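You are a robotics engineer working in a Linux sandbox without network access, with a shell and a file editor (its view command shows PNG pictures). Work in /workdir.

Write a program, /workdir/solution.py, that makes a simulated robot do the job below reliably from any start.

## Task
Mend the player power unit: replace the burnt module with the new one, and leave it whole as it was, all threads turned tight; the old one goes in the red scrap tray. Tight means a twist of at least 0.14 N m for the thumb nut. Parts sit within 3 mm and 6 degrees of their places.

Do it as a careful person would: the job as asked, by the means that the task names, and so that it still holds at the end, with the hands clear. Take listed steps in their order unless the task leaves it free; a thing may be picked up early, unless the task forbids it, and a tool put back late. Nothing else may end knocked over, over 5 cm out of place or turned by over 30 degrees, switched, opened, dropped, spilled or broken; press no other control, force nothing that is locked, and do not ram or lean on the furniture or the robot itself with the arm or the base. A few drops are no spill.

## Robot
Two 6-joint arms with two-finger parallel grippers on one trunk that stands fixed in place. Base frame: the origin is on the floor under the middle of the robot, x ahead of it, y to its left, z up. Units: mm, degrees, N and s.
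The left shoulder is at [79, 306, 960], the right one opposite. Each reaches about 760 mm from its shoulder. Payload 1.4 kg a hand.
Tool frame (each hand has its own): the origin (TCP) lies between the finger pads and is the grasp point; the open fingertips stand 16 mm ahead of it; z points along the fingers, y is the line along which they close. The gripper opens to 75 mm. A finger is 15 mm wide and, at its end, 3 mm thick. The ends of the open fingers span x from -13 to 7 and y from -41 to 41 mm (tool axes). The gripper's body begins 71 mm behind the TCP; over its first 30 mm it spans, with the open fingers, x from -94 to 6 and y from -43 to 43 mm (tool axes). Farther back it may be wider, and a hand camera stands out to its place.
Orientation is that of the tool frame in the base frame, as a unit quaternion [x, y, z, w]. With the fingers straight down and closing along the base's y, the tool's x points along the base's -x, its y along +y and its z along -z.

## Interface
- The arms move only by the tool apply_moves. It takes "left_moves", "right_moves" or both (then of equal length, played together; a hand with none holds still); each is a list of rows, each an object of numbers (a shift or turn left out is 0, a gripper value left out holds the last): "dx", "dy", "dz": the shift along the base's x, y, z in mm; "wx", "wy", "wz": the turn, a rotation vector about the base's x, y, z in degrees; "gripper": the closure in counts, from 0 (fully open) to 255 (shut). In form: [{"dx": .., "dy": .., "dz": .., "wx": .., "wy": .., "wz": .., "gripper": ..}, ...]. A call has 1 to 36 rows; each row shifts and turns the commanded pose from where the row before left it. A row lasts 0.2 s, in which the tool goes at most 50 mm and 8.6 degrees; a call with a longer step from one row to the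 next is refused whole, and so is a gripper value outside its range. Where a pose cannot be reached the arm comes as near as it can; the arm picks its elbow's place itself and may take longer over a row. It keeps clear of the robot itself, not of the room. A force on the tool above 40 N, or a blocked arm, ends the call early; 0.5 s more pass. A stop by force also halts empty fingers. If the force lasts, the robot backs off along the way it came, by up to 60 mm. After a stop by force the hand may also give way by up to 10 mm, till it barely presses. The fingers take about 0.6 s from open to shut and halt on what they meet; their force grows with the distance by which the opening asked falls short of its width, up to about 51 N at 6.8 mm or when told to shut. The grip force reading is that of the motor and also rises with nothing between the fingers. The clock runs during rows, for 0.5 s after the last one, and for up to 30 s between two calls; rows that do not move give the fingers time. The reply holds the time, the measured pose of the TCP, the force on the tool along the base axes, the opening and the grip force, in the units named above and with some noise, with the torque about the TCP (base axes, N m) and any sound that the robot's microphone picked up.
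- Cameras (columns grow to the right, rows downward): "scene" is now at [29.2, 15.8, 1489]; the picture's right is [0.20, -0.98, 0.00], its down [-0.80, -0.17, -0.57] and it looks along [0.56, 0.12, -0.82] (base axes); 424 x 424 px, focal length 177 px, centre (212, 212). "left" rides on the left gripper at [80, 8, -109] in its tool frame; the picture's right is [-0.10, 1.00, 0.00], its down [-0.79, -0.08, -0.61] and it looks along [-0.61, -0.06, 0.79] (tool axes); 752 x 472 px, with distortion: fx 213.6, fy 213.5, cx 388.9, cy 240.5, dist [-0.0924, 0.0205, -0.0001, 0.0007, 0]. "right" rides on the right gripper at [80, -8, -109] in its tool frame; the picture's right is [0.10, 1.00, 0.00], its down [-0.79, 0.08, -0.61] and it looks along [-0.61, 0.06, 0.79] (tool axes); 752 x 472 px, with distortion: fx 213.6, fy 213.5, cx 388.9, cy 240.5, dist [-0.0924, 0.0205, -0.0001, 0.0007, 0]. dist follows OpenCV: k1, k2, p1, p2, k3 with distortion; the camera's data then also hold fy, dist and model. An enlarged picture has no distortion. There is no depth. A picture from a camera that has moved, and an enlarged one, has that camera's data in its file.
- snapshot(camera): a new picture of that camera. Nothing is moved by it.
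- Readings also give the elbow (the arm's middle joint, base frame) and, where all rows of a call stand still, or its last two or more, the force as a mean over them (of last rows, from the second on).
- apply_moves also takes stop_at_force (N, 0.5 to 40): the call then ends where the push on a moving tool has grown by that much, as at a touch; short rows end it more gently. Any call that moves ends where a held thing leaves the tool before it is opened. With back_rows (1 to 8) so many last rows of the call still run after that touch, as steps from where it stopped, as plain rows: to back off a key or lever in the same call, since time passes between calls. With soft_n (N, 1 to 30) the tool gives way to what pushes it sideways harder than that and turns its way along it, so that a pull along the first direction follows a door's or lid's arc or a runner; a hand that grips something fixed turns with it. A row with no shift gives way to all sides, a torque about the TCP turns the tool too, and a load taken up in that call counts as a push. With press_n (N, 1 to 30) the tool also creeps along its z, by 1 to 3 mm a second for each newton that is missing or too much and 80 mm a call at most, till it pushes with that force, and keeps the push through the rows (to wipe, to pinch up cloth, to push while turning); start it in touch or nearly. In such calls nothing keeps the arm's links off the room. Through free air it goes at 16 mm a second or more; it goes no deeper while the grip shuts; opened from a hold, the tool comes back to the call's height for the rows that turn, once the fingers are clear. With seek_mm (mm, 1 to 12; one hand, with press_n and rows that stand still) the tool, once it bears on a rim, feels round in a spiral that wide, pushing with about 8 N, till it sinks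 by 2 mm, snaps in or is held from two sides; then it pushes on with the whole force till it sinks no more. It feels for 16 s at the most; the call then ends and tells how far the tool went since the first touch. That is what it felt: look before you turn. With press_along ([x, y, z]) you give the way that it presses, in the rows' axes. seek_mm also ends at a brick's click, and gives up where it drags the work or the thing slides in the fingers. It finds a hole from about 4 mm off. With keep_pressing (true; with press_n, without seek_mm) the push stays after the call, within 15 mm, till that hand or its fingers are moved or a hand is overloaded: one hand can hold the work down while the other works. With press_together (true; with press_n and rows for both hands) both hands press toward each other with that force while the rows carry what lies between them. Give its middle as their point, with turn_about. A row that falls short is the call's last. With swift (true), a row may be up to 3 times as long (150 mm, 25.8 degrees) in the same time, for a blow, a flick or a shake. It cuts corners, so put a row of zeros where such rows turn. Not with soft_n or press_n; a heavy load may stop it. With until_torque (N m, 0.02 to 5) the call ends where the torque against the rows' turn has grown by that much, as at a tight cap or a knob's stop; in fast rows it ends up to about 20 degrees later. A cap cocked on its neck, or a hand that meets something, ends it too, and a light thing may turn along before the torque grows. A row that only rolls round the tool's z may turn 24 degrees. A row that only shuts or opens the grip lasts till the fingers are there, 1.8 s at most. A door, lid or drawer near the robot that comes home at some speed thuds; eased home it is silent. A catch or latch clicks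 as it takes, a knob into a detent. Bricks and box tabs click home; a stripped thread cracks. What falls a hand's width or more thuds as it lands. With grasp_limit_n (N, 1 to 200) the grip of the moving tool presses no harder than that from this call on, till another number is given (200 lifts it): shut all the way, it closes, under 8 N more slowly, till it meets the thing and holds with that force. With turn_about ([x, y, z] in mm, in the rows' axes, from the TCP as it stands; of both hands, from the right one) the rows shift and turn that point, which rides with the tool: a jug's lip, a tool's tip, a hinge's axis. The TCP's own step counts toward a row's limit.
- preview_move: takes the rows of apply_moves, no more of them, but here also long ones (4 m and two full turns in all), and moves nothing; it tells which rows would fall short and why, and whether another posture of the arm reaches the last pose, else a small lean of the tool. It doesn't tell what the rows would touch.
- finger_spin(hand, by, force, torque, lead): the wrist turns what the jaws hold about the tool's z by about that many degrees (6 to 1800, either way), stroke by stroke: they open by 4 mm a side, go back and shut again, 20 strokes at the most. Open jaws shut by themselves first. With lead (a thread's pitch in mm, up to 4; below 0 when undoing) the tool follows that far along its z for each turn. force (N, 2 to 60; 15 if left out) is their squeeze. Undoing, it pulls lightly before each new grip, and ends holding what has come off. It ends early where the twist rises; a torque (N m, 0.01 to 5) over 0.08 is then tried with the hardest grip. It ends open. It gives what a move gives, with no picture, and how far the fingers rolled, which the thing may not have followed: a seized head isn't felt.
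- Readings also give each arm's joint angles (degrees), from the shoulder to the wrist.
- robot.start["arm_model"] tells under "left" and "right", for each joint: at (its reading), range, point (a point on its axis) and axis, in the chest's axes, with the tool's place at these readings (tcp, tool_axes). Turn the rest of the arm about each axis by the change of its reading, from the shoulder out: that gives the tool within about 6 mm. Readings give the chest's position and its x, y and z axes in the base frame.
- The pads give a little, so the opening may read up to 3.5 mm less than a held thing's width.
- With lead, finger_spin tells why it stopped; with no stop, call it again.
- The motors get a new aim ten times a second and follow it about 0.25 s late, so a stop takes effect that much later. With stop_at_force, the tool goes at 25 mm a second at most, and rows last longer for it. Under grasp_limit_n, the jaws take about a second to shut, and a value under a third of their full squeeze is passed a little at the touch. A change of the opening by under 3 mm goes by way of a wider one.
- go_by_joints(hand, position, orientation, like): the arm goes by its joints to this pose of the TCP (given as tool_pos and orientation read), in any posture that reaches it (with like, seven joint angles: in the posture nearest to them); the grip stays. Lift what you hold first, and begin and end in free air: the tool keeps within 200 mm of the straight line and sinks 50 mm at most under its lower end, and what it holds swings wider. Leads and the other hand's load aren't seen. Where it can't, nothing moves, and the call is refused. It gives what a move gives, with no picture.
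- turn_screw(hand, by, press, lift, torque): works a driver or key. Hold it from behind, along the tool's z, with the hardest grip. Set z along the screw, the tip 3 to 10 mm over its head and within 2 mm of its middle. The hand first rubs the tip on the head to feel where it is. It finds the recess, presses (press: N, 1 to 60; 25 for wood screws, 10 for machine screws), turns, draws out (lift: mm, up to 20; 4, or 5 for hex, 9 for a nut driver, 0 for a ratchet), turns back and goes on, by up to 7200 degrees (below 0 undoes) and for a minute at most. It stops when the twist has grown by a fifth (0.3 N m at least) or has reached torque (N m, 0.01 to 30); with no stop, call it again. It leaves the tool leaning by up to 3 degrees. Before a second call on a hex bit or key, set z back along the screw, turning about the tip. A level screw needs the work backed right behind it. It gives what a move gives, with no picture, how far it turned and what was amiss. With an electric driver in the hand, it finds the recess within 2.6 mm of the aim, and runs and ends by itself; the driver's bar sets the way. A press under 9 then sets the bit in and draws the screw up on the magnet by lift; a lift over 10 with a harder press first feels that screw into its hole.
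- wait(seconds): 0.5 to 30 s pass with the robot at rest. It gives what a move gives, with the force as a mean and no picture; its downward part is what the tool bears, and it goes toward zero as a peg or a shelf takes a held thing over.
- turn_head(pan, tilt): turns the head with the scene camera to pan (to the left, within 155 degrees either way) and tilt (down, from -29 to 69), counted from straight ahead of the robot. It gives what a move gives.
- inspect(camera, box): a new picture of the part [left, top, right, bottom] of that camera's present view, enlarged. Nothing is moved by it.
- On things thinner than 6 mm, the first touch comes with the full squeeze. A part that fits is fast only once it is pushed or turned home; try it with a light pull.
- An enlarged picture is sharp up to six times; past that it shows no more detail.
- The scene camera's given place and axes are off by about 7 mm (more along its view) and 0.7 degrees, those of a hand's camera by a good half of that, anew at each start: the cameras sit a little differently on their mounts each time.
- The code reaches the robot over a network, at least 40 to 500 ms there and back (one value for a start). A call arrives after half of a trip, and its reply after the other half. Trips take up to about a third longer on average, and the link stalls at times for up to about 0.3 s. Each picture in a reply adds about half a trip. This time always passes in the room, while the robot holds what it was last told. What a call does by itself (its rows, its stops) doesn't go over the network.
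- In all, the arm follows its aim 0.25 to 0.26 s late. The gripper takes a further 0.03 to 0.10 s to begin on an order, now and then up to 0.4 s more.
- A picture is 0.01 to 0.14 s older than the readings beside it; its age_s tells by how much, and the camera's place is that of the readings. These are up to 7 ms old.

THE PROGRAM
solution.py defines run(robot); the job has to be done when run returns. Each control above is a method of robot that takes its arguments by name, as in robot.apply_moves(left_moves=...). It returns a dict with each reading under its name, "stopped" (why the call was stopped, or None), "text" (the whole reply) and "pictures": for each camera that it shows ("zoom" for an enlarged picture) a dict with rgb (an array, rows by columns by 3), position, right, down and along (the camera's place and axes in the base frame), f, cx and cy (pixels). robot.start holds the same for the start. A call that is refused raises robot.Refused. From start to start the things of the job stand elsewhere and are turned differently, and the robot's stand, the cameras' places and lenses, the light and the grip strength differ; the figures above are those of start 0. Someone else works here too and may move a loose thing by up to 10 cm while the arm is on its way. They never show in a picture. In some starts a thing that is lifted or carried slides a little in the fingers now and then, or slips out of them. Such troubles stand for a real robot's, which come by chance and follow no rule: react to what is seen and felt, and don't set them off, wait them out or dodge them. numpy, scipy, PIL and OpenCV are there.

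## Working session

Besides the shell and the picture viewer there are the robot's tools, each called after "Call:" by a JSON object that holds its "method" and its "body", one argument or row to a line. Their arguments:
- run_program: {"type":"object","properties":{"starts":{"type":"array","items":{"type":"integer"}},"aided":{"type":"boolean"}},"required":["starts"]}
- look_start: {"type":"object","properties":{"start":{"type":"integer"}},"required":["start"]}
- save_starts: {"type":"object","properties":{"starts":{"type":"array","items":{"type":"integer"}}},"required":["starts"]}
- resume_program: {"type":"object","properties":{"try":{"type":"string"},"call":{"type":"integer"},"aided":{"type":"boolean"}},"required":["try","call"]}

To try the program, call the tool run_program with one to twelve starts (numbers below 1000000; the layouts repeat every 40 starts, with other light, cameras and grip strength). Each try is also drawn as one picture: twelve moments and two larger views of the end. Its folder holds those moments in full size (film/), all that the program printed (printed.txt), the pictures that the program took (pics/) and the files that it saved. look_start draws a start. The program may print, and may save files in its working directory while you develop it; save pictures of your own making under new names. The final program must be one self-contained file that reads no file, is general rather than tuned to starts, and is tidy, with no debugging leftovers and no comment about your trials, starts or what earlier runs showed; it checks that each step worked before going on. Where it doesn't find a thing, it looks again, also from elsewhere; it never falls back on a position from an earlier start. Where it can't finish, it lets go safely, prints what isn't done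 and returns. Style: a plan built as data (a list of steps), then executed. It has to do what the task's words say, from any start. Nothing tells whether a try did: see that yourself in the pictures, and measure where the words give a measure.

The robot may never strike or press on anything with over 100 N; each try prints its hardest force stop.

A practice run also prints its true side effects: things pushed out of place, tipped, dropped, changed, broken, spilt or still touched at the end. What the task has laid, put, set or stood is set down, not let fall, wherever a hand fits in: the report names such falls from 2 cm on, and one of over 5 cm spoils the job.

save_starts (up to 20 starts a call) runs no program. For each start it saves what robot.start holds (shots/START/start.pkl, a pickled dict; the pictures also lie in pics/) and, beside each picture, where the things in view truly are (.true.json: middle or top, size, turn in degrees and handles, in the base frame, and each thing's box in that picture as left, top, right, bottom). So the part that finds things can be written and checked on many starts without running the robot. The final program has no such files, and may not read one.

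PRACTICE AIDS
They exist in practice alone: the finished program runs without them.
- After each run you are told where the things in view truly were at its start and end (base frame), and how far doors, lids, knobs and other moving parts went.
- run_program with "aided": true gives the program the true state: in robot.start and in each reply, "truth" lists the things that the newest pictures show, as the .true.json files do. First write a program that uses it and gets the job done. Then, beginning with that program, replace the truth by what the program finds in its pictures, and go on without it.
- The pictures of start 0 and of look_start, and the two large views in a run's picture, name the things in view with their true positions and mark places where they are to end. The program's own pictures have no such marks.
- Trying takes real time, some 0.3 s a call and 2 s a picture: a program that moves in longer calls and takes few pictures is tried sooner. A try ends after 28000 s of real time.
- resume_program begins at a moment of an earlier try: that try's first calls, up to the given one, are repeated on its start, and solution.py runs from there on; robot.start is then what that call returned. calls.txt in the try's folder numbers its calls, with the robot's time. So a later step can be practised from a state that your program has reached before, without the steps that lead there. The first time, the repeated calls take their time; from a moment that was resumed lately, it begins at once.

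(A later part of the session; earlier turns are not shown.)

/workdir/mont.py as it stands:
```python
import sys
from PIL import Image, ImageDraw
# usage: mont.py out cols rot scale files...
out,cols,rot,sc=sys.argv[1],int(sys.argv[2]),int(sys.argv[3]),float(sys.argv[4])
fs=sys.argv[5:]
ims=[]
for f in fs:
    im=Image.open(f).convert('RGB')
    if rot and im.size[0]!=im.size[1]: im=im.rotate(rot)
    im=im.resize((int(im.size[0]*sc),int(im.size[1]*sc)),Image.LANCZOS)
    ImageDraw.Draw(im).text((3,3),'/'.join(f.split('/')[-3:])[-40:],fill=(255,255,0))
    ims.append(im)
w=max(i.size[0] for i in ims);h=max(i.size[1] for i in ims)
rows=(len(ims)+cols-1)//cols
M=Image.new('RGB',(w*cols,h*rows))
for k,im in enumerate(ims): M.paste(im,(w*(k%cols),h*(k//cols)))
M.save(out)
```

```bash
cd /workdir; cat src/85_job.py src/90_run.py; cat dev/harness.py dev/core.py
```

```text
# ---------------------------------------------------------------- the steps of the job

STROKE = 200.0                          # degrees that the wrist turns a nut at a time
PITCH = 0.8
STROKE_RISE = PITCH * STROKE / 360
TIGHT, TIGHT_ENOUGH = 0.22, 0.18        # N m as they read, with about 0.025 of the wrist's own friction
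BEARING = 10.0                          # N on the nut, so that the unit does not turn along
PROBES = ((0, 0), (0, 0), (1.2, 0), (-1.2, 0), (0, 1.2), (0, -1.2))    # where a part feels for its mate
GAZES = ((12, 55), (24, 49), (2, 60), (12, 44))         # pan and tilt of the head


class Job(Hands):
    """Each step reads the state that it finds, so that it can be begun again after a setback."""

    def __init__(self, robot):
        super().__init__(robot)
        self.home = None                # where the unit stood
        self.gazes = cycle(GAZES)

    def recover(self):
        for arm in (self.left, self.right):
            self.withdraw(arm)
        if not self.bench.unit_found:
            self.locate_unit()

    def locate_unit(self):
        """Find the unit with the head camera, from another angle each time, then look at it from close by."""
        bench, arm = self.bench, self.left
        pan, tilt = next(self.gazes)
        self.link.call("turn_head", pan=pan, tilt=tilt)
        views = self.overview()
        bench.find_unit(views)
        bench.find_fixtures(views[-1])
        empty = not bench.held_by(arm)
        self.travel(arm, self.planner.viewpoint(arm, apply(self.world.unit(), (0, 0, 30))), 50 if empty else None)
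        if empty:
            bench.see_fingers(arm)
        bench.see_unit(arm)
        return views

    def note_loose(self, views):
        """Note where the things stand that the unit and the hands have to keep clear of."""
        for thing in (self.things[name] for name in ("tray", "pad", "new module")):
            if thing.on in (None, "bench"):
                self.bench.find(thing, [views[1], views[0], views[2]])

    def survey(self):
        views = self.locate_unit()
        self.bench.find_fixtures(views[-1])
        self.note_loose(views)

    def slide_unit(self, way):
        """Slide the closed unit by the cover's knob, bearing part of its weight."""
        arm, cover, world = self.left, self.things["cover"], self.world
        self.close_in(arm, cover, self.planner.knob_grip(world.unit(), way[-1]), cover.grip.width)
        self.shut_on(arm, cover, cover.grip.width)
        hold = inv(world.unit()) @ arm.tool()
        if self.home is None:
            self.home = world.unit()
        try:
            arm.push(-2.5)
            for T in way:
                arm.line(T @ hold, step=10, down=-2.5)
            goal = way[-1] @ hold
            arm.line(blend(pose(np.r_[arm.tool()[:2, 3], goal[2, 3]], arm.tool()[:3, :3]), goal, 1.9), step=6, down=-2.5)
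            arm.push(0)
        finally:
            T = arm.tool() @ inv(hold)
            world.state[World.UNIT] = *T[:2, 3], yaw_of(T)
            world.loosen(World.UNIT, (3, 3, 2))
        arm.grip(cover.grip.width + Planner.SPARE)
        arm.shift(dz=Planner.HOVER)
        self.bench.see_unit(arm)
        if np.greater(apart(world.unit(), way[-1]), (20, 10)).any():
            raise Setback("the power unit has not come along")

    def draw_near(self):
        self.slide_unit(self.planner.working_place())

    def put_back(self):
        self.note_loose(self.overview())
        self.slide_unit(self.planner.way_home(self.home))

    def nut_pose(self, T, turn):
        """The tool upright round a nut at this pose, turned by that much from the middle of the wrist's range."""
        return flat(*T[:3, 3], self.left.heading(T[:3, 3]) + turn) @ self.things[NUTS[0]].grip_pose()

    def see_nut(self, nut):
        """How high the nut stands over its seat."""
        self.world.loosen(World.UNIT, (1.5, 1.5, 1))
        self.bench.see_unit(self.left)
        if not any(self.bench.see(self.left, nut, slack) for slack in ((0.5, 0.5, 2, 1, 1, 0.1), (1, 1, 4, 3, 3, 0.1))):
            self.lose(nut, "does not show on its stud")
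        height = self.bench.off_seat(nut)[2]
        nut.place = shifted(nut.seat.place, dz=height)
        return height

    def go_to_nut(self, nut, turn):
        T = self.bench.pose(nut)
        self.close_in(self.left, nut, inv(T) @ self.nut_pose(T, turn), nut.grip.width)

    def turn_nut(self, nut, strokes):
        """Strokes of the wrist; counted below zero they screw the nut on, and their light grip slips once it is down."""
        way = np.sign(strokes)
        for _ in range(abs(strokes)):
            self.left.settle(self.nut_pose(self.bench.pose(nut), -way * STROKE / 2), 1.5)
            arc = [self.nut_pose(self.bench.pose(nut), way * turn) for turn in np.linspace(-STROKE / 2, STROKE / 2, 10)]
            loaded = [shifted(T, dz=min(0, 2.5 * way)) for T in arc[1:]]
            self.left.follow([nut.grip.width - 2.5, *loaded, arc[-1], nut.grip.width + 10, *arc[-2::-1]], swift=True)
            nut.place = shifted(nut.seat.place, dz=max(0, self.bench.off_seat(nut)[2] + way * STROKE_RISE))

    def unscrew(self, name):
        nut, arm = self.things[name], self.left
        if nut.on == "unit":
            self.go_to_nut(nut, -STROKE / 2)
            for _ in range(7):
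                near_end = self.see_nut(nut) > nut.seat.rest - 1.2
                self.turn_nut(nut, 3)
                if near_end:
                    break
            self.see_nut(nut)
            arm.settle(self.nut_pose(self.bench.pose(nut), -STROKE / 2), 1)
            self.draw_off(nut)
        self.lay_aside(nut)

    def draw_off(self, thing):
        """Pull the thing straight up off the unit, no harder than it takes."""
        arm = self.left
        self.shut_on(arm, thing, thing.grip.width)
        held, start = inv(arm.tool()) @ self.bench.pose(thing), arm.tool()

        def rise():
            return arm.tool()[2, 3] - start[2, 3]
        for pull in (3, 4.5, 6, 7.5, 9) if thing.seat.snaps else ():
            arm.push(-pull)
            if rise() > 3:
                break
        for height in (11, thing.seat.lift + 4):
            arm.line(shifted(start, dz=height), step=6, down=-thing.weight)
            if rise() < height - 6:
                arm.line(start, step=6, down=0)
                raise Setback(f"the {thing.name} does not come off")
        thing.on, thing.place, thing.width, arm.lead = arm.name, held, thing.grip.width, np.zeros(6)
        self.world.loosen(World.UNIT, (1, 1, 1))
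        self.in_hand(arm, thing)

    def lay_aside(self, thing):
        """Leave the thing on the bench, clear of the unit."""
        for _ in range(4):
            if thing.on is None:
                self.search(thing)
            if thing.on == "bench":
                unit = Obstacles([(solid, self.bench.pose(part)) for part in self.bench.unit_parts() for solid in part.solids])
                if unit.clearance(outline_at(thing, self.bench.pose(thing))) > 7:
                    return
                self.pick_up(thing, self.left)
            self.hand_over(self.bench.arms[thing.on], thing, self.left)
        raise Setback(f"the {thing.name} does not lie clear of the unit")

    def free(self, thing):
        """Take a part that sits on the unit into the left hand."""
        inside = thing.name != "cover"
        if inside and not self.holding:
            self.stand_back(self.left)
            self.hold_unit()
        self.close_in(self.left, thing, thing.grip_pose(lean=25 if inside else None), thing.grip.width)
        self.draw_off(thing)

    def take_off(self, name):
        thing = self.things[name]
        if thing.on == "unit":
            self.free(thing)
        self.lay_aside(thing)

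    def in_tray(self, thing):
        """Whether the thing lies in the tray, as a fresh look at the tray shows."""
        bench, tray = self.bench, self.things["tray"]
        if not (tray.on and bench.see(bench.arms[thing.seen_by], tray)):
            self.search(tray)
        return (np.abs(apply(inv(bench.pose(tray)) @ bench.pose(thing), thing.middle)) < (40, 36, 22)).all()

    def scrap(self, name):
        thing, tray = self.things[name], self.things["tray"]
        if thing.on == "unit":
            self.free(thing)
        self.stand_back(self.right)
        for _ in range(4):
            if thing.on is None or thing.on == "bench" and thing.seen_by == "scene":
                self.search(thing)
            if thing.on == "bench":
                if self.in_tray(thing):
                    return
                self.pick_up(thing, self.left)
            arm = self.bench.arms[thing.on]
            self.search(tray, arm)
            tool = self.planner.tray_spot(arm, thing)
            if tool is None:
                self.hand_over(arm, thing, self.other(arm))
                self.pick_up(thing, self.other(arm))
                continue
            self.travel(arm, shifted(tool, dz=30))
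            if not self.bench.see(arm, tray):
                self.lose(tray, "does not show where it stood")
            self.lay_down(arm, thing, tool)
        raise Setback(f"the {thing.name} does not lie in the tray")

    def over_seat(self, thing, height):
        """The tool's pose that brings the held thing that high over its seat."""
        seat = self.world.unit() @ thing.seat.place
        usual = self.nut_pose(seat, STROKE / 2) if thing.name in NUTS else seat @ thing.grip_pose()
        poses = [seat @ flat(0, 0, height, turn) @ inv(thing.place) for turn in thing.turns]
        return min(poses, key=lambda T: apart(T, usual)[1])

    def lower(self, thing):
        """Lower the held thing till it is borne; gives how high it then stands over its seat."""
        for _ in range(int(thing.seat.entry / 4) + 4):
            if self.left.sink(4) > 3 + 2.5 * thing.weight:
                break
        return self.bench.off_seat(thing)[2]

    def gauge(self, nut):
        """Touch the cover with the held nut: a picture gives its direction well, but hardly its distance."""
        arm, bench = self.left, self.bench
        inward = self.world.unit()[:3, 0] * -0.3 * nut.seat.place[0, 3]
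        for height in (nut.seat.entry + 7, 4):
            arm.line(shifted(self.over_seat(nut, height), *inward))
        error = self.lower(nut)
        if abs(error) > 4:
            raise Setback(f"the {nut.name} meets the cover {error:.1f} mm from where it should")
        sight = apply(bench.pose(nut), NUT_DISC) - (arm.tool() @ self.world.mounts[arm.name])[:3, 3]
        bench.put(nut, arm.name, shifted(bench.pose(nut), *(-error * sight / sight[2])))
        arm.shift(dz=nut.seat.entry + 8)
        arm.line(self.over_seat(nut, nut.seat.entry + 6))
        bench.see_unit(arm)

    def offer(self, thing):
        """Bring the held thing over its mate, looking at both on the way down."""
        arm, bench, seat = self.left, self.bench, thing.seat
        self.travel(arm, self.over_seat(thing, seat.lift + 12))
        bench.see_unit(arm)
        if not self.in_hand(arm, thing):
            raise Setback(f"the {thing.name} does not show in the fingers")
        arm.settle(self.over_seat(thing, seat.entry + 9), 1.5)
        if thing.name != "cover":       # it hides the case from here on
            bench.see_unit(arm)
        self.in_hand(arm, thing)
        if thing.name in NUTS:
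            self.gauge(thing)

    def rub_in(self, thing):
        """Circle the held thing on its mate under a light load, so that it drops in where it fits."""
        middle = self.over_seat(thing, self.bench.off_seat(thing)[2])
        spiral = [rot(z=angle) @ (6 * np.sin(np.radians(angle / 6)), 0, 0) for angle in range(0, 1081, 40)]
        self.left.push(1.5)
        self.left.follow([shifted(middle, *offset) for offset in spiral], down=1.5)
        return self.lower(thing)

    def press_home(self, thing):
        """Whether it snaps in under a push, and then stands a pull that is lighter than the unit."""
        for force in (3, 5.5, 8):
            self.left.push(force)
            if "snap" in self.link.heard:
                self.left.push(-2)
                return self.bench.off_seat(thing)[2] < 3
        self.left.push(0)
        return False

    def mate(self, thing):
        """Get the thing into the left hand and put it onto its mate."""
        arm, seat = self.left, thing.seat
        self.fetch(thing, arm)
        self.stand_back(self.right)
        self.offer(thing)
        self.link.heard = ""
        for probe in PROBES:
            arm.settle(shifted(self.over_seat(thing, seat.entry + 2), *probe), 0.7)
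            height = self.lower(thing)
            if height > seat.rest + 1:
                height = self.rub_in(thing)
            if arm.opening() < thing.width - GIVE or height < -4:
                break
            if height < seat.inside and (not seat.snaps or self.press_home(thing)):
                return
        raise Setback(f"the {thing.name} does not go home; it stands {height:.1f} mm over its seat")

    def fit(self, name):
        thing, arm, bench = self.things[name], self.left, self.bench
        if thing.on == "unit":
            self.free(thing)
        self.mate(thing)
        arm.push(0.5 + thing.weight)
        self.let_go(arm, thing, "unit")
        if name != "cover":
            bench.see_unit(arm)
        if not bench.see(arm, thing, (2, 2, 2, 3, 3, 3)):
            self.lose(thing, "does not show on its seat")
        if not bench.on_seat(thing, max(2, thing.seat.entry / 2)):
            raise Setback(f"the {name} does not lie flat on its seat")
        thing.place = thing.seat.place
        bench.see_unit(arm)

    def screw_on(self, name):
        nut, arm = self.things[name], self.left
        if nut.on == "unit":
            self.go_to_nut(nut, STROKE / 2)
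        else:
            self.mate(nut)
            arm.push(0.5)
            self.bench.put(nut, "unit", self.world.unit() @ shifted(nut.seat.place, dz=nut.seat.rest))
            arm.grip(nut.grip.width + 10)
        for _ in range(9):
            strokes = max(0, round(self.see_nut(nut) / STROKE_RISE)) + 1
            self.turn_nut(nut, -min(strokes, 4))
            if strokes <= 4 and self.tighten(nut) > TIGHT_ENOUGH and self.see_nut(nut) < 2:
                return arm.shift(dz=Planner.HOVER)
        if self.see_nut(nut) > nut.seat.rest - 1.2:
            arm.settle(self.nut_pose(self.bench.pose(nut), STROKE / 2), 1)
            self.draw_off(nut)
        raise Setback(f"the {name} does not turn tight")

    def tighten(self, nut):
        """A slow turn with the hardest grip; gives the greatest twist that it met, as a mean of three readings."""
        arm, twists, turn = self.left, [0, 0, 0], 0
        arm.settle(self.nut_pose(self.bench.pose(nut), STROKE / 4), 1)
        arm.grip(0)
        arm.push(BEARING)
        start = arm.tool()
        while turn < 0.6 * STROKE and np.mean(twists[-3:]) < TIGHT:
            turn += 3 if max(twists[-2:]) > TIGHT / 2 else 9
            arm.line(turned(start, rot(z=-turn), start[:3, 3]), rows=2, down=BEARING)
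            twists.append(arm.reading("ft_torque")[2])
        arm.push(0)
        arm.grip(nut.grip.width + 10)
        return np.convolve(twists, np.ones(3) / 3).max()

    def stand_clear(self):
        for arm in (self.right, self.left):
            self.stand_back(arm)

    def give_up(self):
        """Set down whatever is still held."""
        self.recover()
        for arm in (self.left, self.right):
            thing = self.bench.held_by(arm)
            if thing:
                self.lay_down(arm, thing, self.planner.halfway(arm, thing, arm))
        self.stand_clear()


# ---------------------------------------------------------------- the plan

PLAN = [
    ("survey",),
    ("draw_near",),
    ("unscrew", "left nut"),
    ("unscrew", "right nut"),
    ("take_off", "cover"),
    ("take_off", "clamp"),
    ("take_off", "heat sink"),
    ("scrap", "burnt module"),
    ("fit", "new module"),
    ("fit", "heat sink"),
    ("fit", "clamp"),
    ("fit", "cover"),
    ("screw_on", "right nut"),
    ("screw_on", "left nut"),
    ("put_back",),
    ("stand_clear",),
]
ATTEMPTS = 10


def carry_out(job, step):
    """Whether the step was done, in one of several attempts."""
    for attempt in range(ATTEMPTS):
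        try:
            if attempt:
                job.recover()
            getattr(job, step[0])(*step[1:])
            return True
        except Setback as setback:
            print(f"{' '.join(step)}: {setback}")
    return False


def run(robot):
    job = Job(robot)
    for index, step in enumerate(PLAN):
        if not carry_out(job, step):
            carry_out(job, ("give_up",))
            print("Not done:", "; ".join(" ".join(step) for step in PLAN[index:]))
            return
    print("The power unit is mended.")
"""runs the plan with logging, state dumps per step and resume"""
from core import *
import core, traceback, sys
LOG=open('log.txt','a',buffering=1)
def log(*a): print(*a,file=LOG)
def plain(v):
    if isinstance(v,(list,tuple)): return all(plain(x) for x in v)
    if isinstance(v,(dict,set)): return all(plain(x) for x in (v.values() if isinstance(v,dict) else v))
    return v is None or isinstance(v,(np.ndarray,np.generic,float,int,str,bool))
def objects(job):
    o=dict(job=job,bench=job.bench,world=job.world,left=job.left,right=job.right); o.update(job.things); return o
STATIC={'size','mark','grip','seat','turns','corners','middle','outline','name','mounts'}
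def dump(job,f,**more): pickle.dump(dict(objs={n:{k:v for k,v in o.__dict__.items() if k not in STATIC and plain(v)} for n,o in objects(job).items()},**more),open(f,'wb'))
def both(*a): log('!!!!!',*a); print(*a)
core.print=both
class Dev:
    def __init__(s,robot,resume=None):
        s.r=Spy(robot); first=robot.start; s.step=0; s.n=0
        if first['t']>0:
            d=load(resume); s.r.start=load(d['start']); s.startfile=d['start']
        else:
            s.startfile=os.getcwd()+'/start.pkl'; pickle.dump(first,open(s.startfile,'wb'))
        s.job=job=Job(s.r)
        if first['t']>0:
            job.link.readings=first; s.step=d['step']; s.r.calls=d['calls']
            for n,o in objects(job).items(): o.__dict__.update(d['objs'].get(n,{}))
        s.patch()
    def t(s): return '%5.1f #%d'%(s.job.link.readings['t'],s.r.calls)
    def patch(s):
        job=s.job; w=job.world; b=job.bench; search,learn,call=w.search,w.learn,job.link.call
        names={id(t.shape):t.name for t in job.things.values()}
        def search2(view,shape,parent,local,slack,blockers=()):
            t0=time.time(); f=search(view,shape,parent,local,slack,blockers); s.n+=1; nm=names.get(id(shape),'fingers')
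            E=inv(w.camera(view))@parent(w.state)@local; d=twist(inv(E)@f.pose); tag='v%03d_%s'%(s.n,nm.replace(' ',''))
            log(s.t(),tag,view.camera[0],'sc %.2f n %d'%(f.score,f.count),'d',d[:3].round(1),d[3:].round(1),'%.1fs'%(time.time()-t0))
            back=inv(w.camera(view)); cv2.imwrite(tag+'.jpg',draw(view,[(shape,f.pose,[(x,back@T) for x,T in blockers])],sc=1))
            pickle.dump(dict(png=cv2.imencode('.png',view.rgb)[1],f=view.focal,c=view.centre,given=view.given,camera=view.camera,C=w.camera(view),E=E,fit=tuple(f),U=w.unit(),blockers=[(x,back@T) for x,T in blockers],truth=s.r.truth),open(tag+'.pkl','wb'))
            return f
        w.search=search2
        po=b.pick_out
        def po2(view,thing,near=None,rises=None):
            t0=time.time(); T=po(view,thing,near,rises); s.n+=1; tag='v%03d_find_%s'%(s.n,thing.name.replace(' ',''))
            log(s.t(),tag,view.camera[0],None if T is None else (apply(T,thing.middle).round(0),'yaw %.0f tilt %.0f'%(yaw_of(T),tilt_of(T))),'%.1fs'%(time.time()-t0))
            cv2.imwrite(tag+'.jpg',draw(view,[] if T is None else [(thing.shape,inv(w.camera(view))@T)],sc=1))
            pickle.dump(dict(png=cv2.imencode('.png',view.rgb)[1],f=view.focal,c=view.centre,given=view.given,camera=view.camera,C=w.camera(view),U=w.unit(),truth=s.r.truth),open(tag+'.pkl','wb'))
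            return T
        b.pick_out=po2
        def call2(name,**k):
            r=call(name,**k)
            if name in('apply_moves','finger_spin','wait'):
                arm=job.right if 'right_moves' in k or k.get('hand')=='right' else job.left; h=arm.name; T=inv(w.unit())@arm.tool()
                fr=sys._getframe(1); st=[]
                while fr and len(st)<9:
                    if fr.f_code.co_name not in('call','follow','line','<genexpr>','call2') and 'src' in fr.f_code.co_filename: st.append(fr.f_code.co_name)
                    fr=fr.f_back
                extra=[l for l in r['text'].split('\n') if not l.startswith(('t:','left_','right_','chest','head pan','left joints','right joints','stops so','stopped in'))]
                log(s.t(),h[0],'<'.join(st[:2]),'U',(T@inv(PINCH))[:3,3].round(1),'F',r[h+'_contact_force'],*(['Mz',r[h+'_ft_torque'][2]] if 'tighten' in st else []),'op',r[h+'_opening'],('lead %.1f'%(arm.linkage.forward(arm.joints()+arm.lead)-arm.linkage.forward(arm.joints()))[2,3] if arm.lead.any() else ''),(r['stopped'] or ''),extra or '')
            return r
        job.link.call=call2
        osf=b.off_seat
        def os2(thing):
            v=osf(thing); fr=sys._getframe(1); fr.f_code.co_name!='turn_nut' and log('      off',thing.name,fr.f_code.co_name,v.round(2),'tilt %.1f'%tilt_of(b.pose(thing)),s.true(thing)); return v
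        b.off_seat=os2
    TRUE={'clamp':'heat sink clamp','case':'power unit case'}
    def true(s,thing):
        tr={t['name']:t for t in s.r.truth or []}; c=tr.get('power unit case')
        if not c: return ''
        U=inv(flat(*c['centre'][:2],750,c['yaw'])); key=s.TRUE.get(thing.name,thing.name); key='nut' if 'nut' in key else key
        return [(apply(U,t['centre']).round(0).tolist(),t.get('tilt'),*([wrap(t['yaw']-c['yaw'])] if key=='nut' else [])) for n,t in tr.items() if n==key or (key in n and key!='heat sink')]
    def save(s,tag=None):
        dump(s.job,'state%s.pkl'%(s.step if tag is None else tag),step=s.step,calls=s.r.calls,start=s.startfile)
    def go(s,upto=99,tries=1):
        job=s.job
        while s.step<min(upto,len(PLAN)):
            step=PLAN[s.step]; s.save(); log('=====',s.step,step,s.t(),time.strftime('%H:%M:%S'),'cpu %.0f'%time.process_time()); t0=time.time()
            try:
                if tries>1: ok=carry_out(job,step)
                else: getattr(job,step[0])(*step[1:]); ok=True
            except Exception as e:
                ok=False; log(traceback.format_exc()); print('step',s.step,step,s.t(),repr(e)[:200])
            if not ok: s.save('_fail'); return False
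            s.step+=1
        s.save(); log('===== end',s.step,s.t()); print('reached step',s.step,s.t()); return True
def start_no(): return int(os.getcwd().split('start')[-1])
def dropper(d,plan,seed=0):
    """opens the fingers during a carry, as a slip would; plan: {(step index): number of drops}"""
    job=d.job; call=job.link.call; rng=np.random.default_rng(seed); plan=dict(plan)
    def call3(name,**k):
        h='left' if 'left_moves' in k else 'right'; arm=job.bench.arms[h]; th=job.bench.held_by(arm)
        if name=='apply_moves' and k.get('swift') and th and plan.get(d.step,0)>0 and len(k[h+'_moves'])>3 and arm.opening()>th.width-GIVE:
            plan[d.step]-=1; rows=[dict(r) for r in k[h+'_moves']]; i=int(rng.integers(0,len(rows)-1)); rows=rows[:i+3]
            rows[i]['gripper']=counts(min(75,th.width+8)); call(name,**{h+'_moves':rows},swift=True)
            r=dict(call(name,**{h+'_moves':[{'gripper':counts(th.width-SQUEEZE)},{},{},{},{},{}]})); r['stopped']='DROP TEST row %d of %d'%(i,len(k[h+'_moves']))
            d.r.snapshot(camera='scene'); log('   DROPPED',th.name,d.true(th)); return r
        return call(name,**k)
    job.link.call=call3
"""loads the program's sources, plus dev helpers"""
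import glob,pickle,os,json,time
for _f in sorted(glob.glob('/workdir/src/[0-9]*.py')): exec(compile(open(_f).read(),_f,'exec'))
np.set_printoptions(suppress=True,precision=2,linewidth=170)
def load(f): return pickle.load(open(f if f.endswith('pkl') else f+'.pkl','rb'))
def keep(view,name,world=None,**more):
    cv2.imwrite(name+'.png',view.rgb[...,::-1])
    pic=dict(rgb=view.rgb,f=view.focal,cx=view.centre[0]+.5,cy=view.centre[1]+.5,position=view.given[:3,3],right=view.given[:3,0],down=view.given[:3,1],along=view.given[:3,2])
    pickle.dump(dict(pic=pic,camera=view.camera,C=None if world is None else world.camera(view),U=None if world is None else world.unit(),state=None if world is None else world.state,**more),open(name+'.pkl','wb'))
def box_points(T,x0,x1,y0,y1,z0,z1): return apply(T,[(x,y,z) for x in(x0,x1) for y in(y0,y1) for z in(z0,z1)])
def draw(view,items,f=None,sc=1.5):
    im=cv2.resize(view.rgb[...,::-1].copy(),None,fx=sc,fy=sc,interpolation=cv2.INTER_CUBIC)
    for shape,T,*bl in items:
        e=shape.visible(T,*bl)
        for u in view.project(apply(T,e[:,0])):
            if np.abs(u).max()<5000: cv2.circle(im,tuple(int(x) for x in (u+.5)*sc),1,(0,255,0),-1)
    if view.camera!='scene': im=np.ascontiguousarray(im[::-1,::-1])
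    if f: cv2.imwrite(f,im)
    return im
def sheet(ims,cols,f='/workdir/v.png',sc=1):
    h=max(i.shape[0] for i in ims); w=max(i.shape[1] for i in ims); rows=-(-len(ims)//cols); M=np.zeros((rows*h,cols*w,3),np.uint8)
    for k,i in enumerate(ims): M[k//cols*h:k//cols*h+i.shape[0],k%cols*w:k%cols*w+i.shape[1]]=i
    cv2.imwrite(f,cv2.resize(M,None,fx=sc,fy=sc,interpolation=cv2.INTER_AREA))
def rectify(view,T,z,x0,x1,y0,y1,s,grid=10):
    X,Y=np.meshgrid(np.arange(x0,x1,1/s),np.arange(y1,y0,-1/s))
    uv=view.project(apply(T,np.stack([X,Y,X*0+z],-1))).astype(np.float32)
    im=cv2.remap(view.rgb[...,::-1].copy(),uv[...,0],uv[...,1],cv2.INTER_CUBIC)
    if grid:
        for x in range(int(np.ceil(x0/grid))*grid,int(x1),grid):
            u=int(round((x-x0)*s)); im[::4,u]=(0,255,0); cv2.putText(im,str(x),(u+1,12),0,.4,(0,255,255))
        for y in range(int(np.ceil(y0/grid))*grid+grid,int(y1),grid):
            v=int(round((y1-y)*s)); im[v,::4]=(0,255,0); cv2.putText(im,str(y),(1,v-2),0,.4,(0,255,255))
    return im
def brief(arm,tag=''):
    r=arm.link.readings; h=arm.name; T=inv(arm.world.unit())@arm.tool()
    extra=[l for l in r['text'].split('\n') if not l.startswith(('t:','left_','right_','chest','head pan','left joints','right joints','stops so','stopped in'))]
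    print(tag,'t',r['t'],h[0],'U',T[:3,3],rotvec(T[:3,:3]@np.diag([-1,1,-1])).round(1),'F',r[h+'_contact_force'],'M',r[h+'_ft_torque'],'op',r[h+'_opening'],r[h+'_gripper_force'],(r['stopped'] or '')[:70],extra or '')
def tell(truth,*names):
    for t in truth or []:
        if any(n in t['name'] for n in names): print('   ',t['name'],t.get('centre'),t.get('yaw'),t.get('tilt'),t.get('foot_top_z'),{k:v for k,v in t.items() if k not in('name','centre','size','yaw','tilt','foot_top_z','box')} or '')
class Spy:
    """keeps the newest truth"""
    def __init__(s,robot): s._r=robot; s.start=robot.start; s.Refused=robot.Refused; s.truth=robot.start.get('truth'); s.calls=0
    def __getattr__(s,n):
        f=getattr(s._r,n)
        def g(**k):
            r=f(**k); s.calls+=1
            if r.get('truth'): s.truth=r['truth']
            return r
        return g
```

```bash
cd /workdir; nproc; grep -n "=====\|!!!!!" runs/037_start25/log.txt | cut -c1-200; awk '/===== 8/{f=1} f' runs/037_start25/log.txt | cut -c1-190 | head -120
```

```text
2
1:===== 0 ('survey',)   0.0 #0 19:39:48 cpu 1
12:===== 1 ('draw_near',)  22.7 #10 19:40:40 cpu 23
28:===== 2 ('unscrew', 'left nut')  52.7 #25 19:41:15 cpu 26
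95:===== 3 ('unscrew', 'right nut') 162.1 #83 19:43:43 cpu 37
160:===== 4 ('take_off', 'cover') 275.6 #139 19:46:28 cpu 52
178:===== 5 ('take_off', 'clamp') 305.2 #156 19:47:12 cpu 61
211:===== 6 ('take_off', 'heat sink') 360.9 #188 19:48:37 cpu 76
229:===== 7 ('scrap', 'burnt module') 389.2 #205 19:49:24 cpu 84
311:===== 8 ('fit', 'new module') 517.9 #285 19:53:36 cpu 139
352:!!!!! fit new module: the new module does not show where it lay
391:!!!!! fit new module: the new module is not to be found
399:!!!!! fit new module: the fingers closed to 13.2 mm on the new module, which is 20 wide
404:!!!!! fit new module: the new module does not show where it lay
414:!!!!! fit new module: the new module does not show where it lay
439:!!!!! fit new module: no clear way for the left arm
440:!!!!! fit new module: no clear way for the left arm
===== 8 ('fit', 'new module') 517.9 #285 19:53:36 cpu 139
544.3 #286 l travel<stand_back U [-190.6 -181.   232.2] F [0.5, 0.2, 1.7] op 50.1   
547.9 #287 r travel<look_from_above U [474.3  67.4 102.6] F [0.2, 0.4, 0.6] op 49.9   
547.9 #288 v094_find_newmodule r None 2.0s
553.5 #289 r travel<stand_back U [ 592.1 -143.3  228.8] F [0.5, 0.2, 0.7] op 49.9   
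553.5 #293 v095_find_newmodule s None 1.2s
553.5 #293 v096_find_newmodule s (array([ 538., -242.,  755.]), 'yaw -132 tilt 90') 3.0s
561.0 #294 r travel<look_from_above U [468.6  75.7  98.8] F [0.0, -0.2, 0.9] op 49.9   
561.0 #295 v097_find_newmodule r None 1.8s
564.8 #296 r travel<look_from_above U [419.9 108.9  97.7] F [1.2, -1.2, 1.0] op 49.9   
564.8 #297 v098_find_newmodule r None 1.1s
568.6 #298 r travel<look_from_above U [263.9  98.2  97.9] F [2.2, 0.2, -0.3] op 49.9   
568.6 #299 v099_find_newmodule r None 2.0s
574.8 #300 r travel<stand_back U [ 592.7 -143.6  229. ] F [0.6, 0.0, 0.4] op 49.9   
579.1 #301 l travel<look_from_above U [124.   80.9  99.8] F [1.1, -0.9, 0.5] op 50.1   
579.1 #302 v100_find_newmodule l None 0.4s
581.9 #303 l travel<look_from_above U [-35.7  73.2  99.2] F [-0.3, -0.1, 0.6] op 50.1   
581.9 #304 v101_find_newmodule l None 1.9s
585.6 #305 l travel<look_from_above U [-180.6   53.3   98.1] F [-1.6, -0.2, -0.6] op 50.1   
585.6 #306 v102_find_newmodule l None 0.1s
588.3 #307 l travel<look_from_above U [-331.1   36.6   98.4] F [-0.2, 0.3, 0.8] op 50.1   
588.3 #308 v103_find_newmodule l None 0.1s
591.6 #309 l travel<stand_back U [-188.6 -180.   226.2] F [1.8, -0.6, 1.1] op 50.1   
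595.1 #310 r travel<look_from_above U [423.   16.  101.2] F [-0.1, 0.0, 0.4] op 49.9   
595.1 #311 v104_find_newmodule r None 0.1s
597.7 #312 r travel<look_from_above U [279.4  -5.1  97.7] F [-2.7, -0.8, 0.0] op 49.9   
597.7 #313 v105_find_newmodule r None 0.1s
602.0 #314 r travel<stand_back U [ 592.6 -144.6  230.8] F [0.6, -0.5, 0.3] op 49.9   
606.3 #315 l travel<look_from_above U [129.2 -18.1 102. ] F [-0.1, 0.9, 0.7] op 50.1   
606.3 #316 v106_find_newmodule l None 0.1s
609.0 #317 l travel<look_from_above U [-25.9 -31.9  98.8] F [-0.2, 0.1, 0.8] op 50.1   
609.0 #318 v107_find_newmodule l None 0.1s
611.0 #319 l travel<look_from_above U [-168.3  -43.   102.7] F [-1.3, -0.4, 0.7] op 50.1   
611.0 #320 v108_find_newmodule l (array([408., 209., 780.]), 'yaw 170 tilt 0') 3.2s
616.0 #321 l travel<look_from_above U [ 13.8   0.9 123.1] F [-0.5, 0.6, 0.1] op 50.1   
616.0 #323 v109_find_newmodule l (array([399., 201., 805.]), 'yaw -11 tilt 156') 2.4s
616.0 #324 v110_newmodule l sc 0.83 n 77 d [-1.1 -0.3 -1.2] [-0.7 -1.1  0.3] 2.0s
      off new module on_seat [43.57  3.93 52.51] tilt 154.5 [([455.0, 176.0, 10.0], 90)]
624.1 #325 l travel<stand_back U [-187.3 -182.1  227.7] F [1.0, -0.4, -0.1] op 50.1   
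629.1 #326 r travel<close_in U [25.2 -8.7 98.6] F [0.7, -0.2, 0.2] op 45.8   
629.1 #327 v111_newmodule r sc 0.42 n 98 d [-3.8  7.2 19.5] [-2.3  1.8 -3.4] 3.9s
!!!!! fit new module: the new module does not show where it lay
634.7 #328 l travel<look_from_above U [   5.4 -124.8  101.6] F [0.3, -0.8, 0.7] op 50.1   
634.7 #329 v112_find_newmodule l None 0.1s
640.7 #330 r travel<stand_back U [ 591.8 -140.7  229.6] F [0.5, 0.0, 0.4] op 45.8   
643.7 #331 l travel<stand_back U [-192.8 -182.2  229.9] F [-0.4, -0.1, -0.1] op 50.1   
643.7 #335 v113_find_newmodule s None 1.1s
643.7 #335 v114_find_newmodule s (array([ 538., -242.,  755.]), 'yaw 49 tilt 90') 2.0s
650.9 #336 r travel<look_from_above U [471.5  73.   99.6] F [0.2, -0.6, -0.2] op 50.1   
650.9 #337 v115_find_newmodule r None 1.9s
655.4 #338 r travel<look_from_above U [416.1 110.8  97. ] F [-3.2, -0.4, -0.7] op 50.1   
655.4 #339 v116_find_newmodule r (array([ 536., -237.,  755.]), 'yaw -129 tilt 90') 1.1s
655.4 #340 v117_find_newmodule r None 1.2s
660.4 #341 r travel<look_from_above U [263.2 102.3 100.3] F [-2.9, -1.7, 0.1] op 50.1   
660.4 #342 v118_find_newmodule r None 0.2s
664.9 #343 r travel<stand_back U [ 593.8 -146.4  229.9] F [1.0, 0.0, 0.7] op 50.1   
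669.1 #344 l travel<look_from_above U [118.7  85.8 102.1] F [1.1, 0.1, -0.2] op 50.1   
669.1 #345 v119_find_newmodule l None 0.1s
671.9 #346 l travel<look_from_above U [-34.1  66.1  94.8] F [-0.7, 0.4, 0.1] op 50.1   
671.9 #347 v120_find_newmodule l (array([411., 201., 780.]), 'yaw -6 tilt 0') 2.5s
676.1 #348 l travel<look_from_above U [ 24.3  10.7 128.8] F [0.9, -0.2, 0.3] op 50.1   
676.1 #350 v121_find_newmodule l None 2.4s
681.3 #351 l travel<look_from_above U [-182.8   51.7  100.1] F [0.8, 0.0, -0.5] op 50.1   
681.3 #352 v122_find_newmodule l None 0.1s
683.9 #353 l travel<look_from_above U [-328.4   41.8   96.5] F [-0.2, 1.5, 0.3] op 50.1   
683.9 #354 v123_find_newmodule l None 0.1s
687.2 #355 l travel<stand_back U [-189.4 -182.1  228.9] F [1.0, 0.2, -0.1] op 50.1   
690.7 #356 r travel<look_from_above U [426.3  11.4  98.6] F [0.2, -0.8, 0.6] op 50.1   
690.7 #357 v124_find_newmodule r None 0.1s
692.7 #358 r travel<look_from_above U [278.1  -2.3  99.4] F [-1.5, -2.0, -1.0] op 50.1   
692.7 #359 v125_find_newmodule r None 0.2s
697.1 #360 r travel<stand_back U [ 593.  -145.8  231. ] F [1.3, 0.0, 0.8] op 50.1   
701.4 #361 l travel<look_from_above U [128.2 -16.8 102. ] F [0.8, 0.3, 0.9] op 50.1   
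701.4 #362 v126_find_newmodule l None 0.2s
704.2 #363 l travel<look_from_above U [-22.7 -32.2  96.4] F [0.6, 0.2, -0.4] op 50.1   
704.2 #364 v127_find_newmodule l None 0.1s
706.8 #365 l travel<look_from_above U [-171.2  -46.5   98.3] F [-2.7, -0.8, -0.4] op 50.1   
706.8 #366 v128_find_newmodule l None 1.9s
711.2 #367 l travel<look_from_above U [-320.1  -59.    99.4] F [0.5, 0.0, 0.4] op 50.1   
711.2 #368 v129_find_newmodule l None 0.2s
!!!!! fit new module: the new module is not to be found
715.0 #369 l travel<close_in U [23.7  8.7 74.2] F [0.4, 0.3, 0.4] op 34.2   
715.0 #370 v130_newmodule l sc 0.74 n 109 d [-12.7  -5.4   6.7] [ 1.  -2.5  0.3] 2.5s
718.6 #371 l settle<close_in U [23.3  2.7 52.1] F [0.9, -0.3, -0.1] op 34.2   
718.6 #372 v131_newmodule l sc 0.71 n 109 d [-8.5 -1.5 -0.6] [-0.4  2.5  0.1] 1.0s
720.9 #373 l settle<close_in U [25.4 -2.8 42.1] F [-0.1, 0.0, 0.6] op 34.2   
721.7 #374 l settle<close_in U [24.8 -1.9 39.9] F [-0.3, 0.8, 0.8] op 34.2   
722.7 #375 l grip<shut_on U [24.9 -1.8 40. ] F [-0.1, -0.4, -0.5] op 13.2   
!!!!! fit new module: the fingers closed to 13.2 mm on the new module, which is 20 wide
723.9 #376 l withdraw<recover U [24.4 -4.1 74.9] F [-0.6, 0.1, -0.3] op 13.2   
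727.6 #377 l travel<stand_back U [-187.7 -182.6  225.5] F [0.7, 0.6, 0.0] op 13.2   
732.8 #378 l travel<close_in U [26.2 -1.3 78.5] F [0.0, 0.3, 1.1] op 46.2   
732.8 #379 v132_newmodule l sc 0.43 n 104 d [15.5  8.7  1.1] [ 0.1 -0.6 -0.9] 2.0s
!!!!! fit new module: the new module does not show where it lay
736.1 #380 l withdraw<recover U [ 25.2  -2.8 111.1] F [-0.4, 0.3, 0.4] op 46.2   
739.1 #381 l travel<look_from_above U [25.4 -0.4 99.4] F [0.2, 0.9, -0.2] op 50.2   
739.1 #382 v133_find_newmodule l (array([431., 195., 752.]), 'yaw -5 tilt 180') 2.0s
739.1 #383 v134_find_newmodule l (array([409., 204., 795.]), 'yaw -6 tilt 167') 2.2s
739.1 #384 v135_newmodule l sc 0.79 n 102 d [0.2 0.2 0.2] [ 0.3  0.  -0.2] 1.4s
      off new module on_seat [40.49 12.38 42.48] tilt 166.9 [([455.0, 176.0, 10.0], 90)]
748.8 #385 l travel<stand_back U [-187.4 -182.7  230.4] F [0.7, 0.9, -0.2] op 50.2   
754.0 #386 r travel<close_in U [22.7  4.5 86.4] F [-2.8, -1.4, -1.0] op 46.0   
754.0 #387 v136_newmodule r sc 0.64 n 36 d [-14.2 -18.5 -38. ] [ 3.9 -0.7  1.7] 2.0s
!!!!! fit new module: the new module does not show where it lay
757.5 #388 r withdraw<recover U [ 28.7   2.5 117.5] F [-1.2, -2.8, -0.5] op 46.0   
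760.8 #389 l travel<look_from_above U [  -2.3 -115.5   99.4] F [0.0, 0.1, 0.6] op 50.2   
760.8 #390 v137_find_newmodule l None 0.1s
766.7 #391 r travel<stand_back U [ 590.  -145.6  227.2] F [-0.7, 0.7, -1.4] op 46.0   
769.7 #392 l travel<stand_back U [-187.7 -184.   228. ] F [0.6, -0.1, -0.8] op 50.2   
769.7 #396 v138_find_newmodule s None 2.0s
769.7 #396 v139_find_newmodule s (array([ 538., -242.,  755.]), 'yaw -132 tilt 90') 2.3s
777.1 #397 r travel<look_from_above U [472.9  74.8 103. ] F [-0.1, 0.3, 0.1] op 49.7   
777.1 #398 v140_find_newmodule r None 2.0s
781.4 #399 r travel<look_from_above U [416.7 111.7  97.6] F [0.3, -0.2, 0.0] op 49.7   
781.4 #400 v141_find_newmodule r (array([ 535., -238.,  755.]), 'yaw -129 tilt 90') 1.2s
781.4 #401 v142_find_newmodule r None 1.0s
786.2 #402 r travel<look_from_above U [265.1 100.5  97.9] F [0.4, 0.5, -0.4] op 49.7   
786.2 #403 v143_find_newmodule r None 0.1s
790.6 #404 r travel<stand_back U [ 592.1 -148.1  230. ] F [0.0, 0.9, 0.5] op 49.7   
794.8 #405 l travel<look_from_above U [123.   87.3  96.3] F [0.6, 0.2, 0.7] op 50.2   
```

```bash
cd /workdir/runs/037_start25; python3 ../../mont.py /workdir/v.png 3 0 0.7 v094_*.jpg v096_*.jpg v097_*.jpg v116_*.jpg v117_*.jpg v108_*.jpg v109_*.jpg v110_*.jpg v135_*.jpg; cat ../../dev/nuts.py
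```

```text
import sys; sys.path.insert(0,'/workdir/dev')
from core import *
def vw(f):
    d=load(f); rgb=cv2.imdecode(d['png'],1); g=d['given']
    return View(dict(rgb=rgb,f=d['f'],cx=d['c'][0]+.5,cy=d['c'][1]+.5,position=g[:3,3],right=g[:3,0],down=g[:3,1],along=g[:3,2]),d['camera']),d
def shp(hub=6,bore=3.75,col=ANY):
    s=Shape(1.2).prism(circle(0,0,10.8),4,14,ORANGE,0.4).patch(circle(0,0,3.1,12),14,col,1.5)
    return s.prism(circle(0,0,hub,16),0,4,ORANGE).patch(circle(0,0,bore,16),0,ANY,1.5,-UP).patch(circle(0,0,hub-.2,24),0,ANY,1.5,-UP)
if __name__=='__main__':
  flip=pose((0,0,18),rot(x=180)); ims=[]
  S=shp()
  for st in (0,2,3,7):
    for f in sorted(glob.glob(f'/workdir/runs/032_start{st}/v*nut.pkl')):
        if 'find' in f: continue
        v,d=vw(f); T=d['fit'][0]; sp=np.diag(np.square([2,2,2,2,2,.1]))
        a=fit_shape(v,S,T,sp,d['blockers']); b=fit_shape(v,S,T@flip,sp,d['blockers'])
        ud=st==0 and int(f.split('/v')[-1][:3])>140
        print(f[-28:],'UD' if ud else '  ','%.2f %d  %.2f %d  diff %.2f'%(a.score,a.count,b.score,b.count,merit(b)-merit(a)),'<<<' if ud!=(merit(b)>merit(a)) else '')
        if ud and len(ims)<6: ims.append(draw(v,[(S,b.pose,d['blockers'])],sc=1))
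  sheet(ims,3,sc=.7)
```

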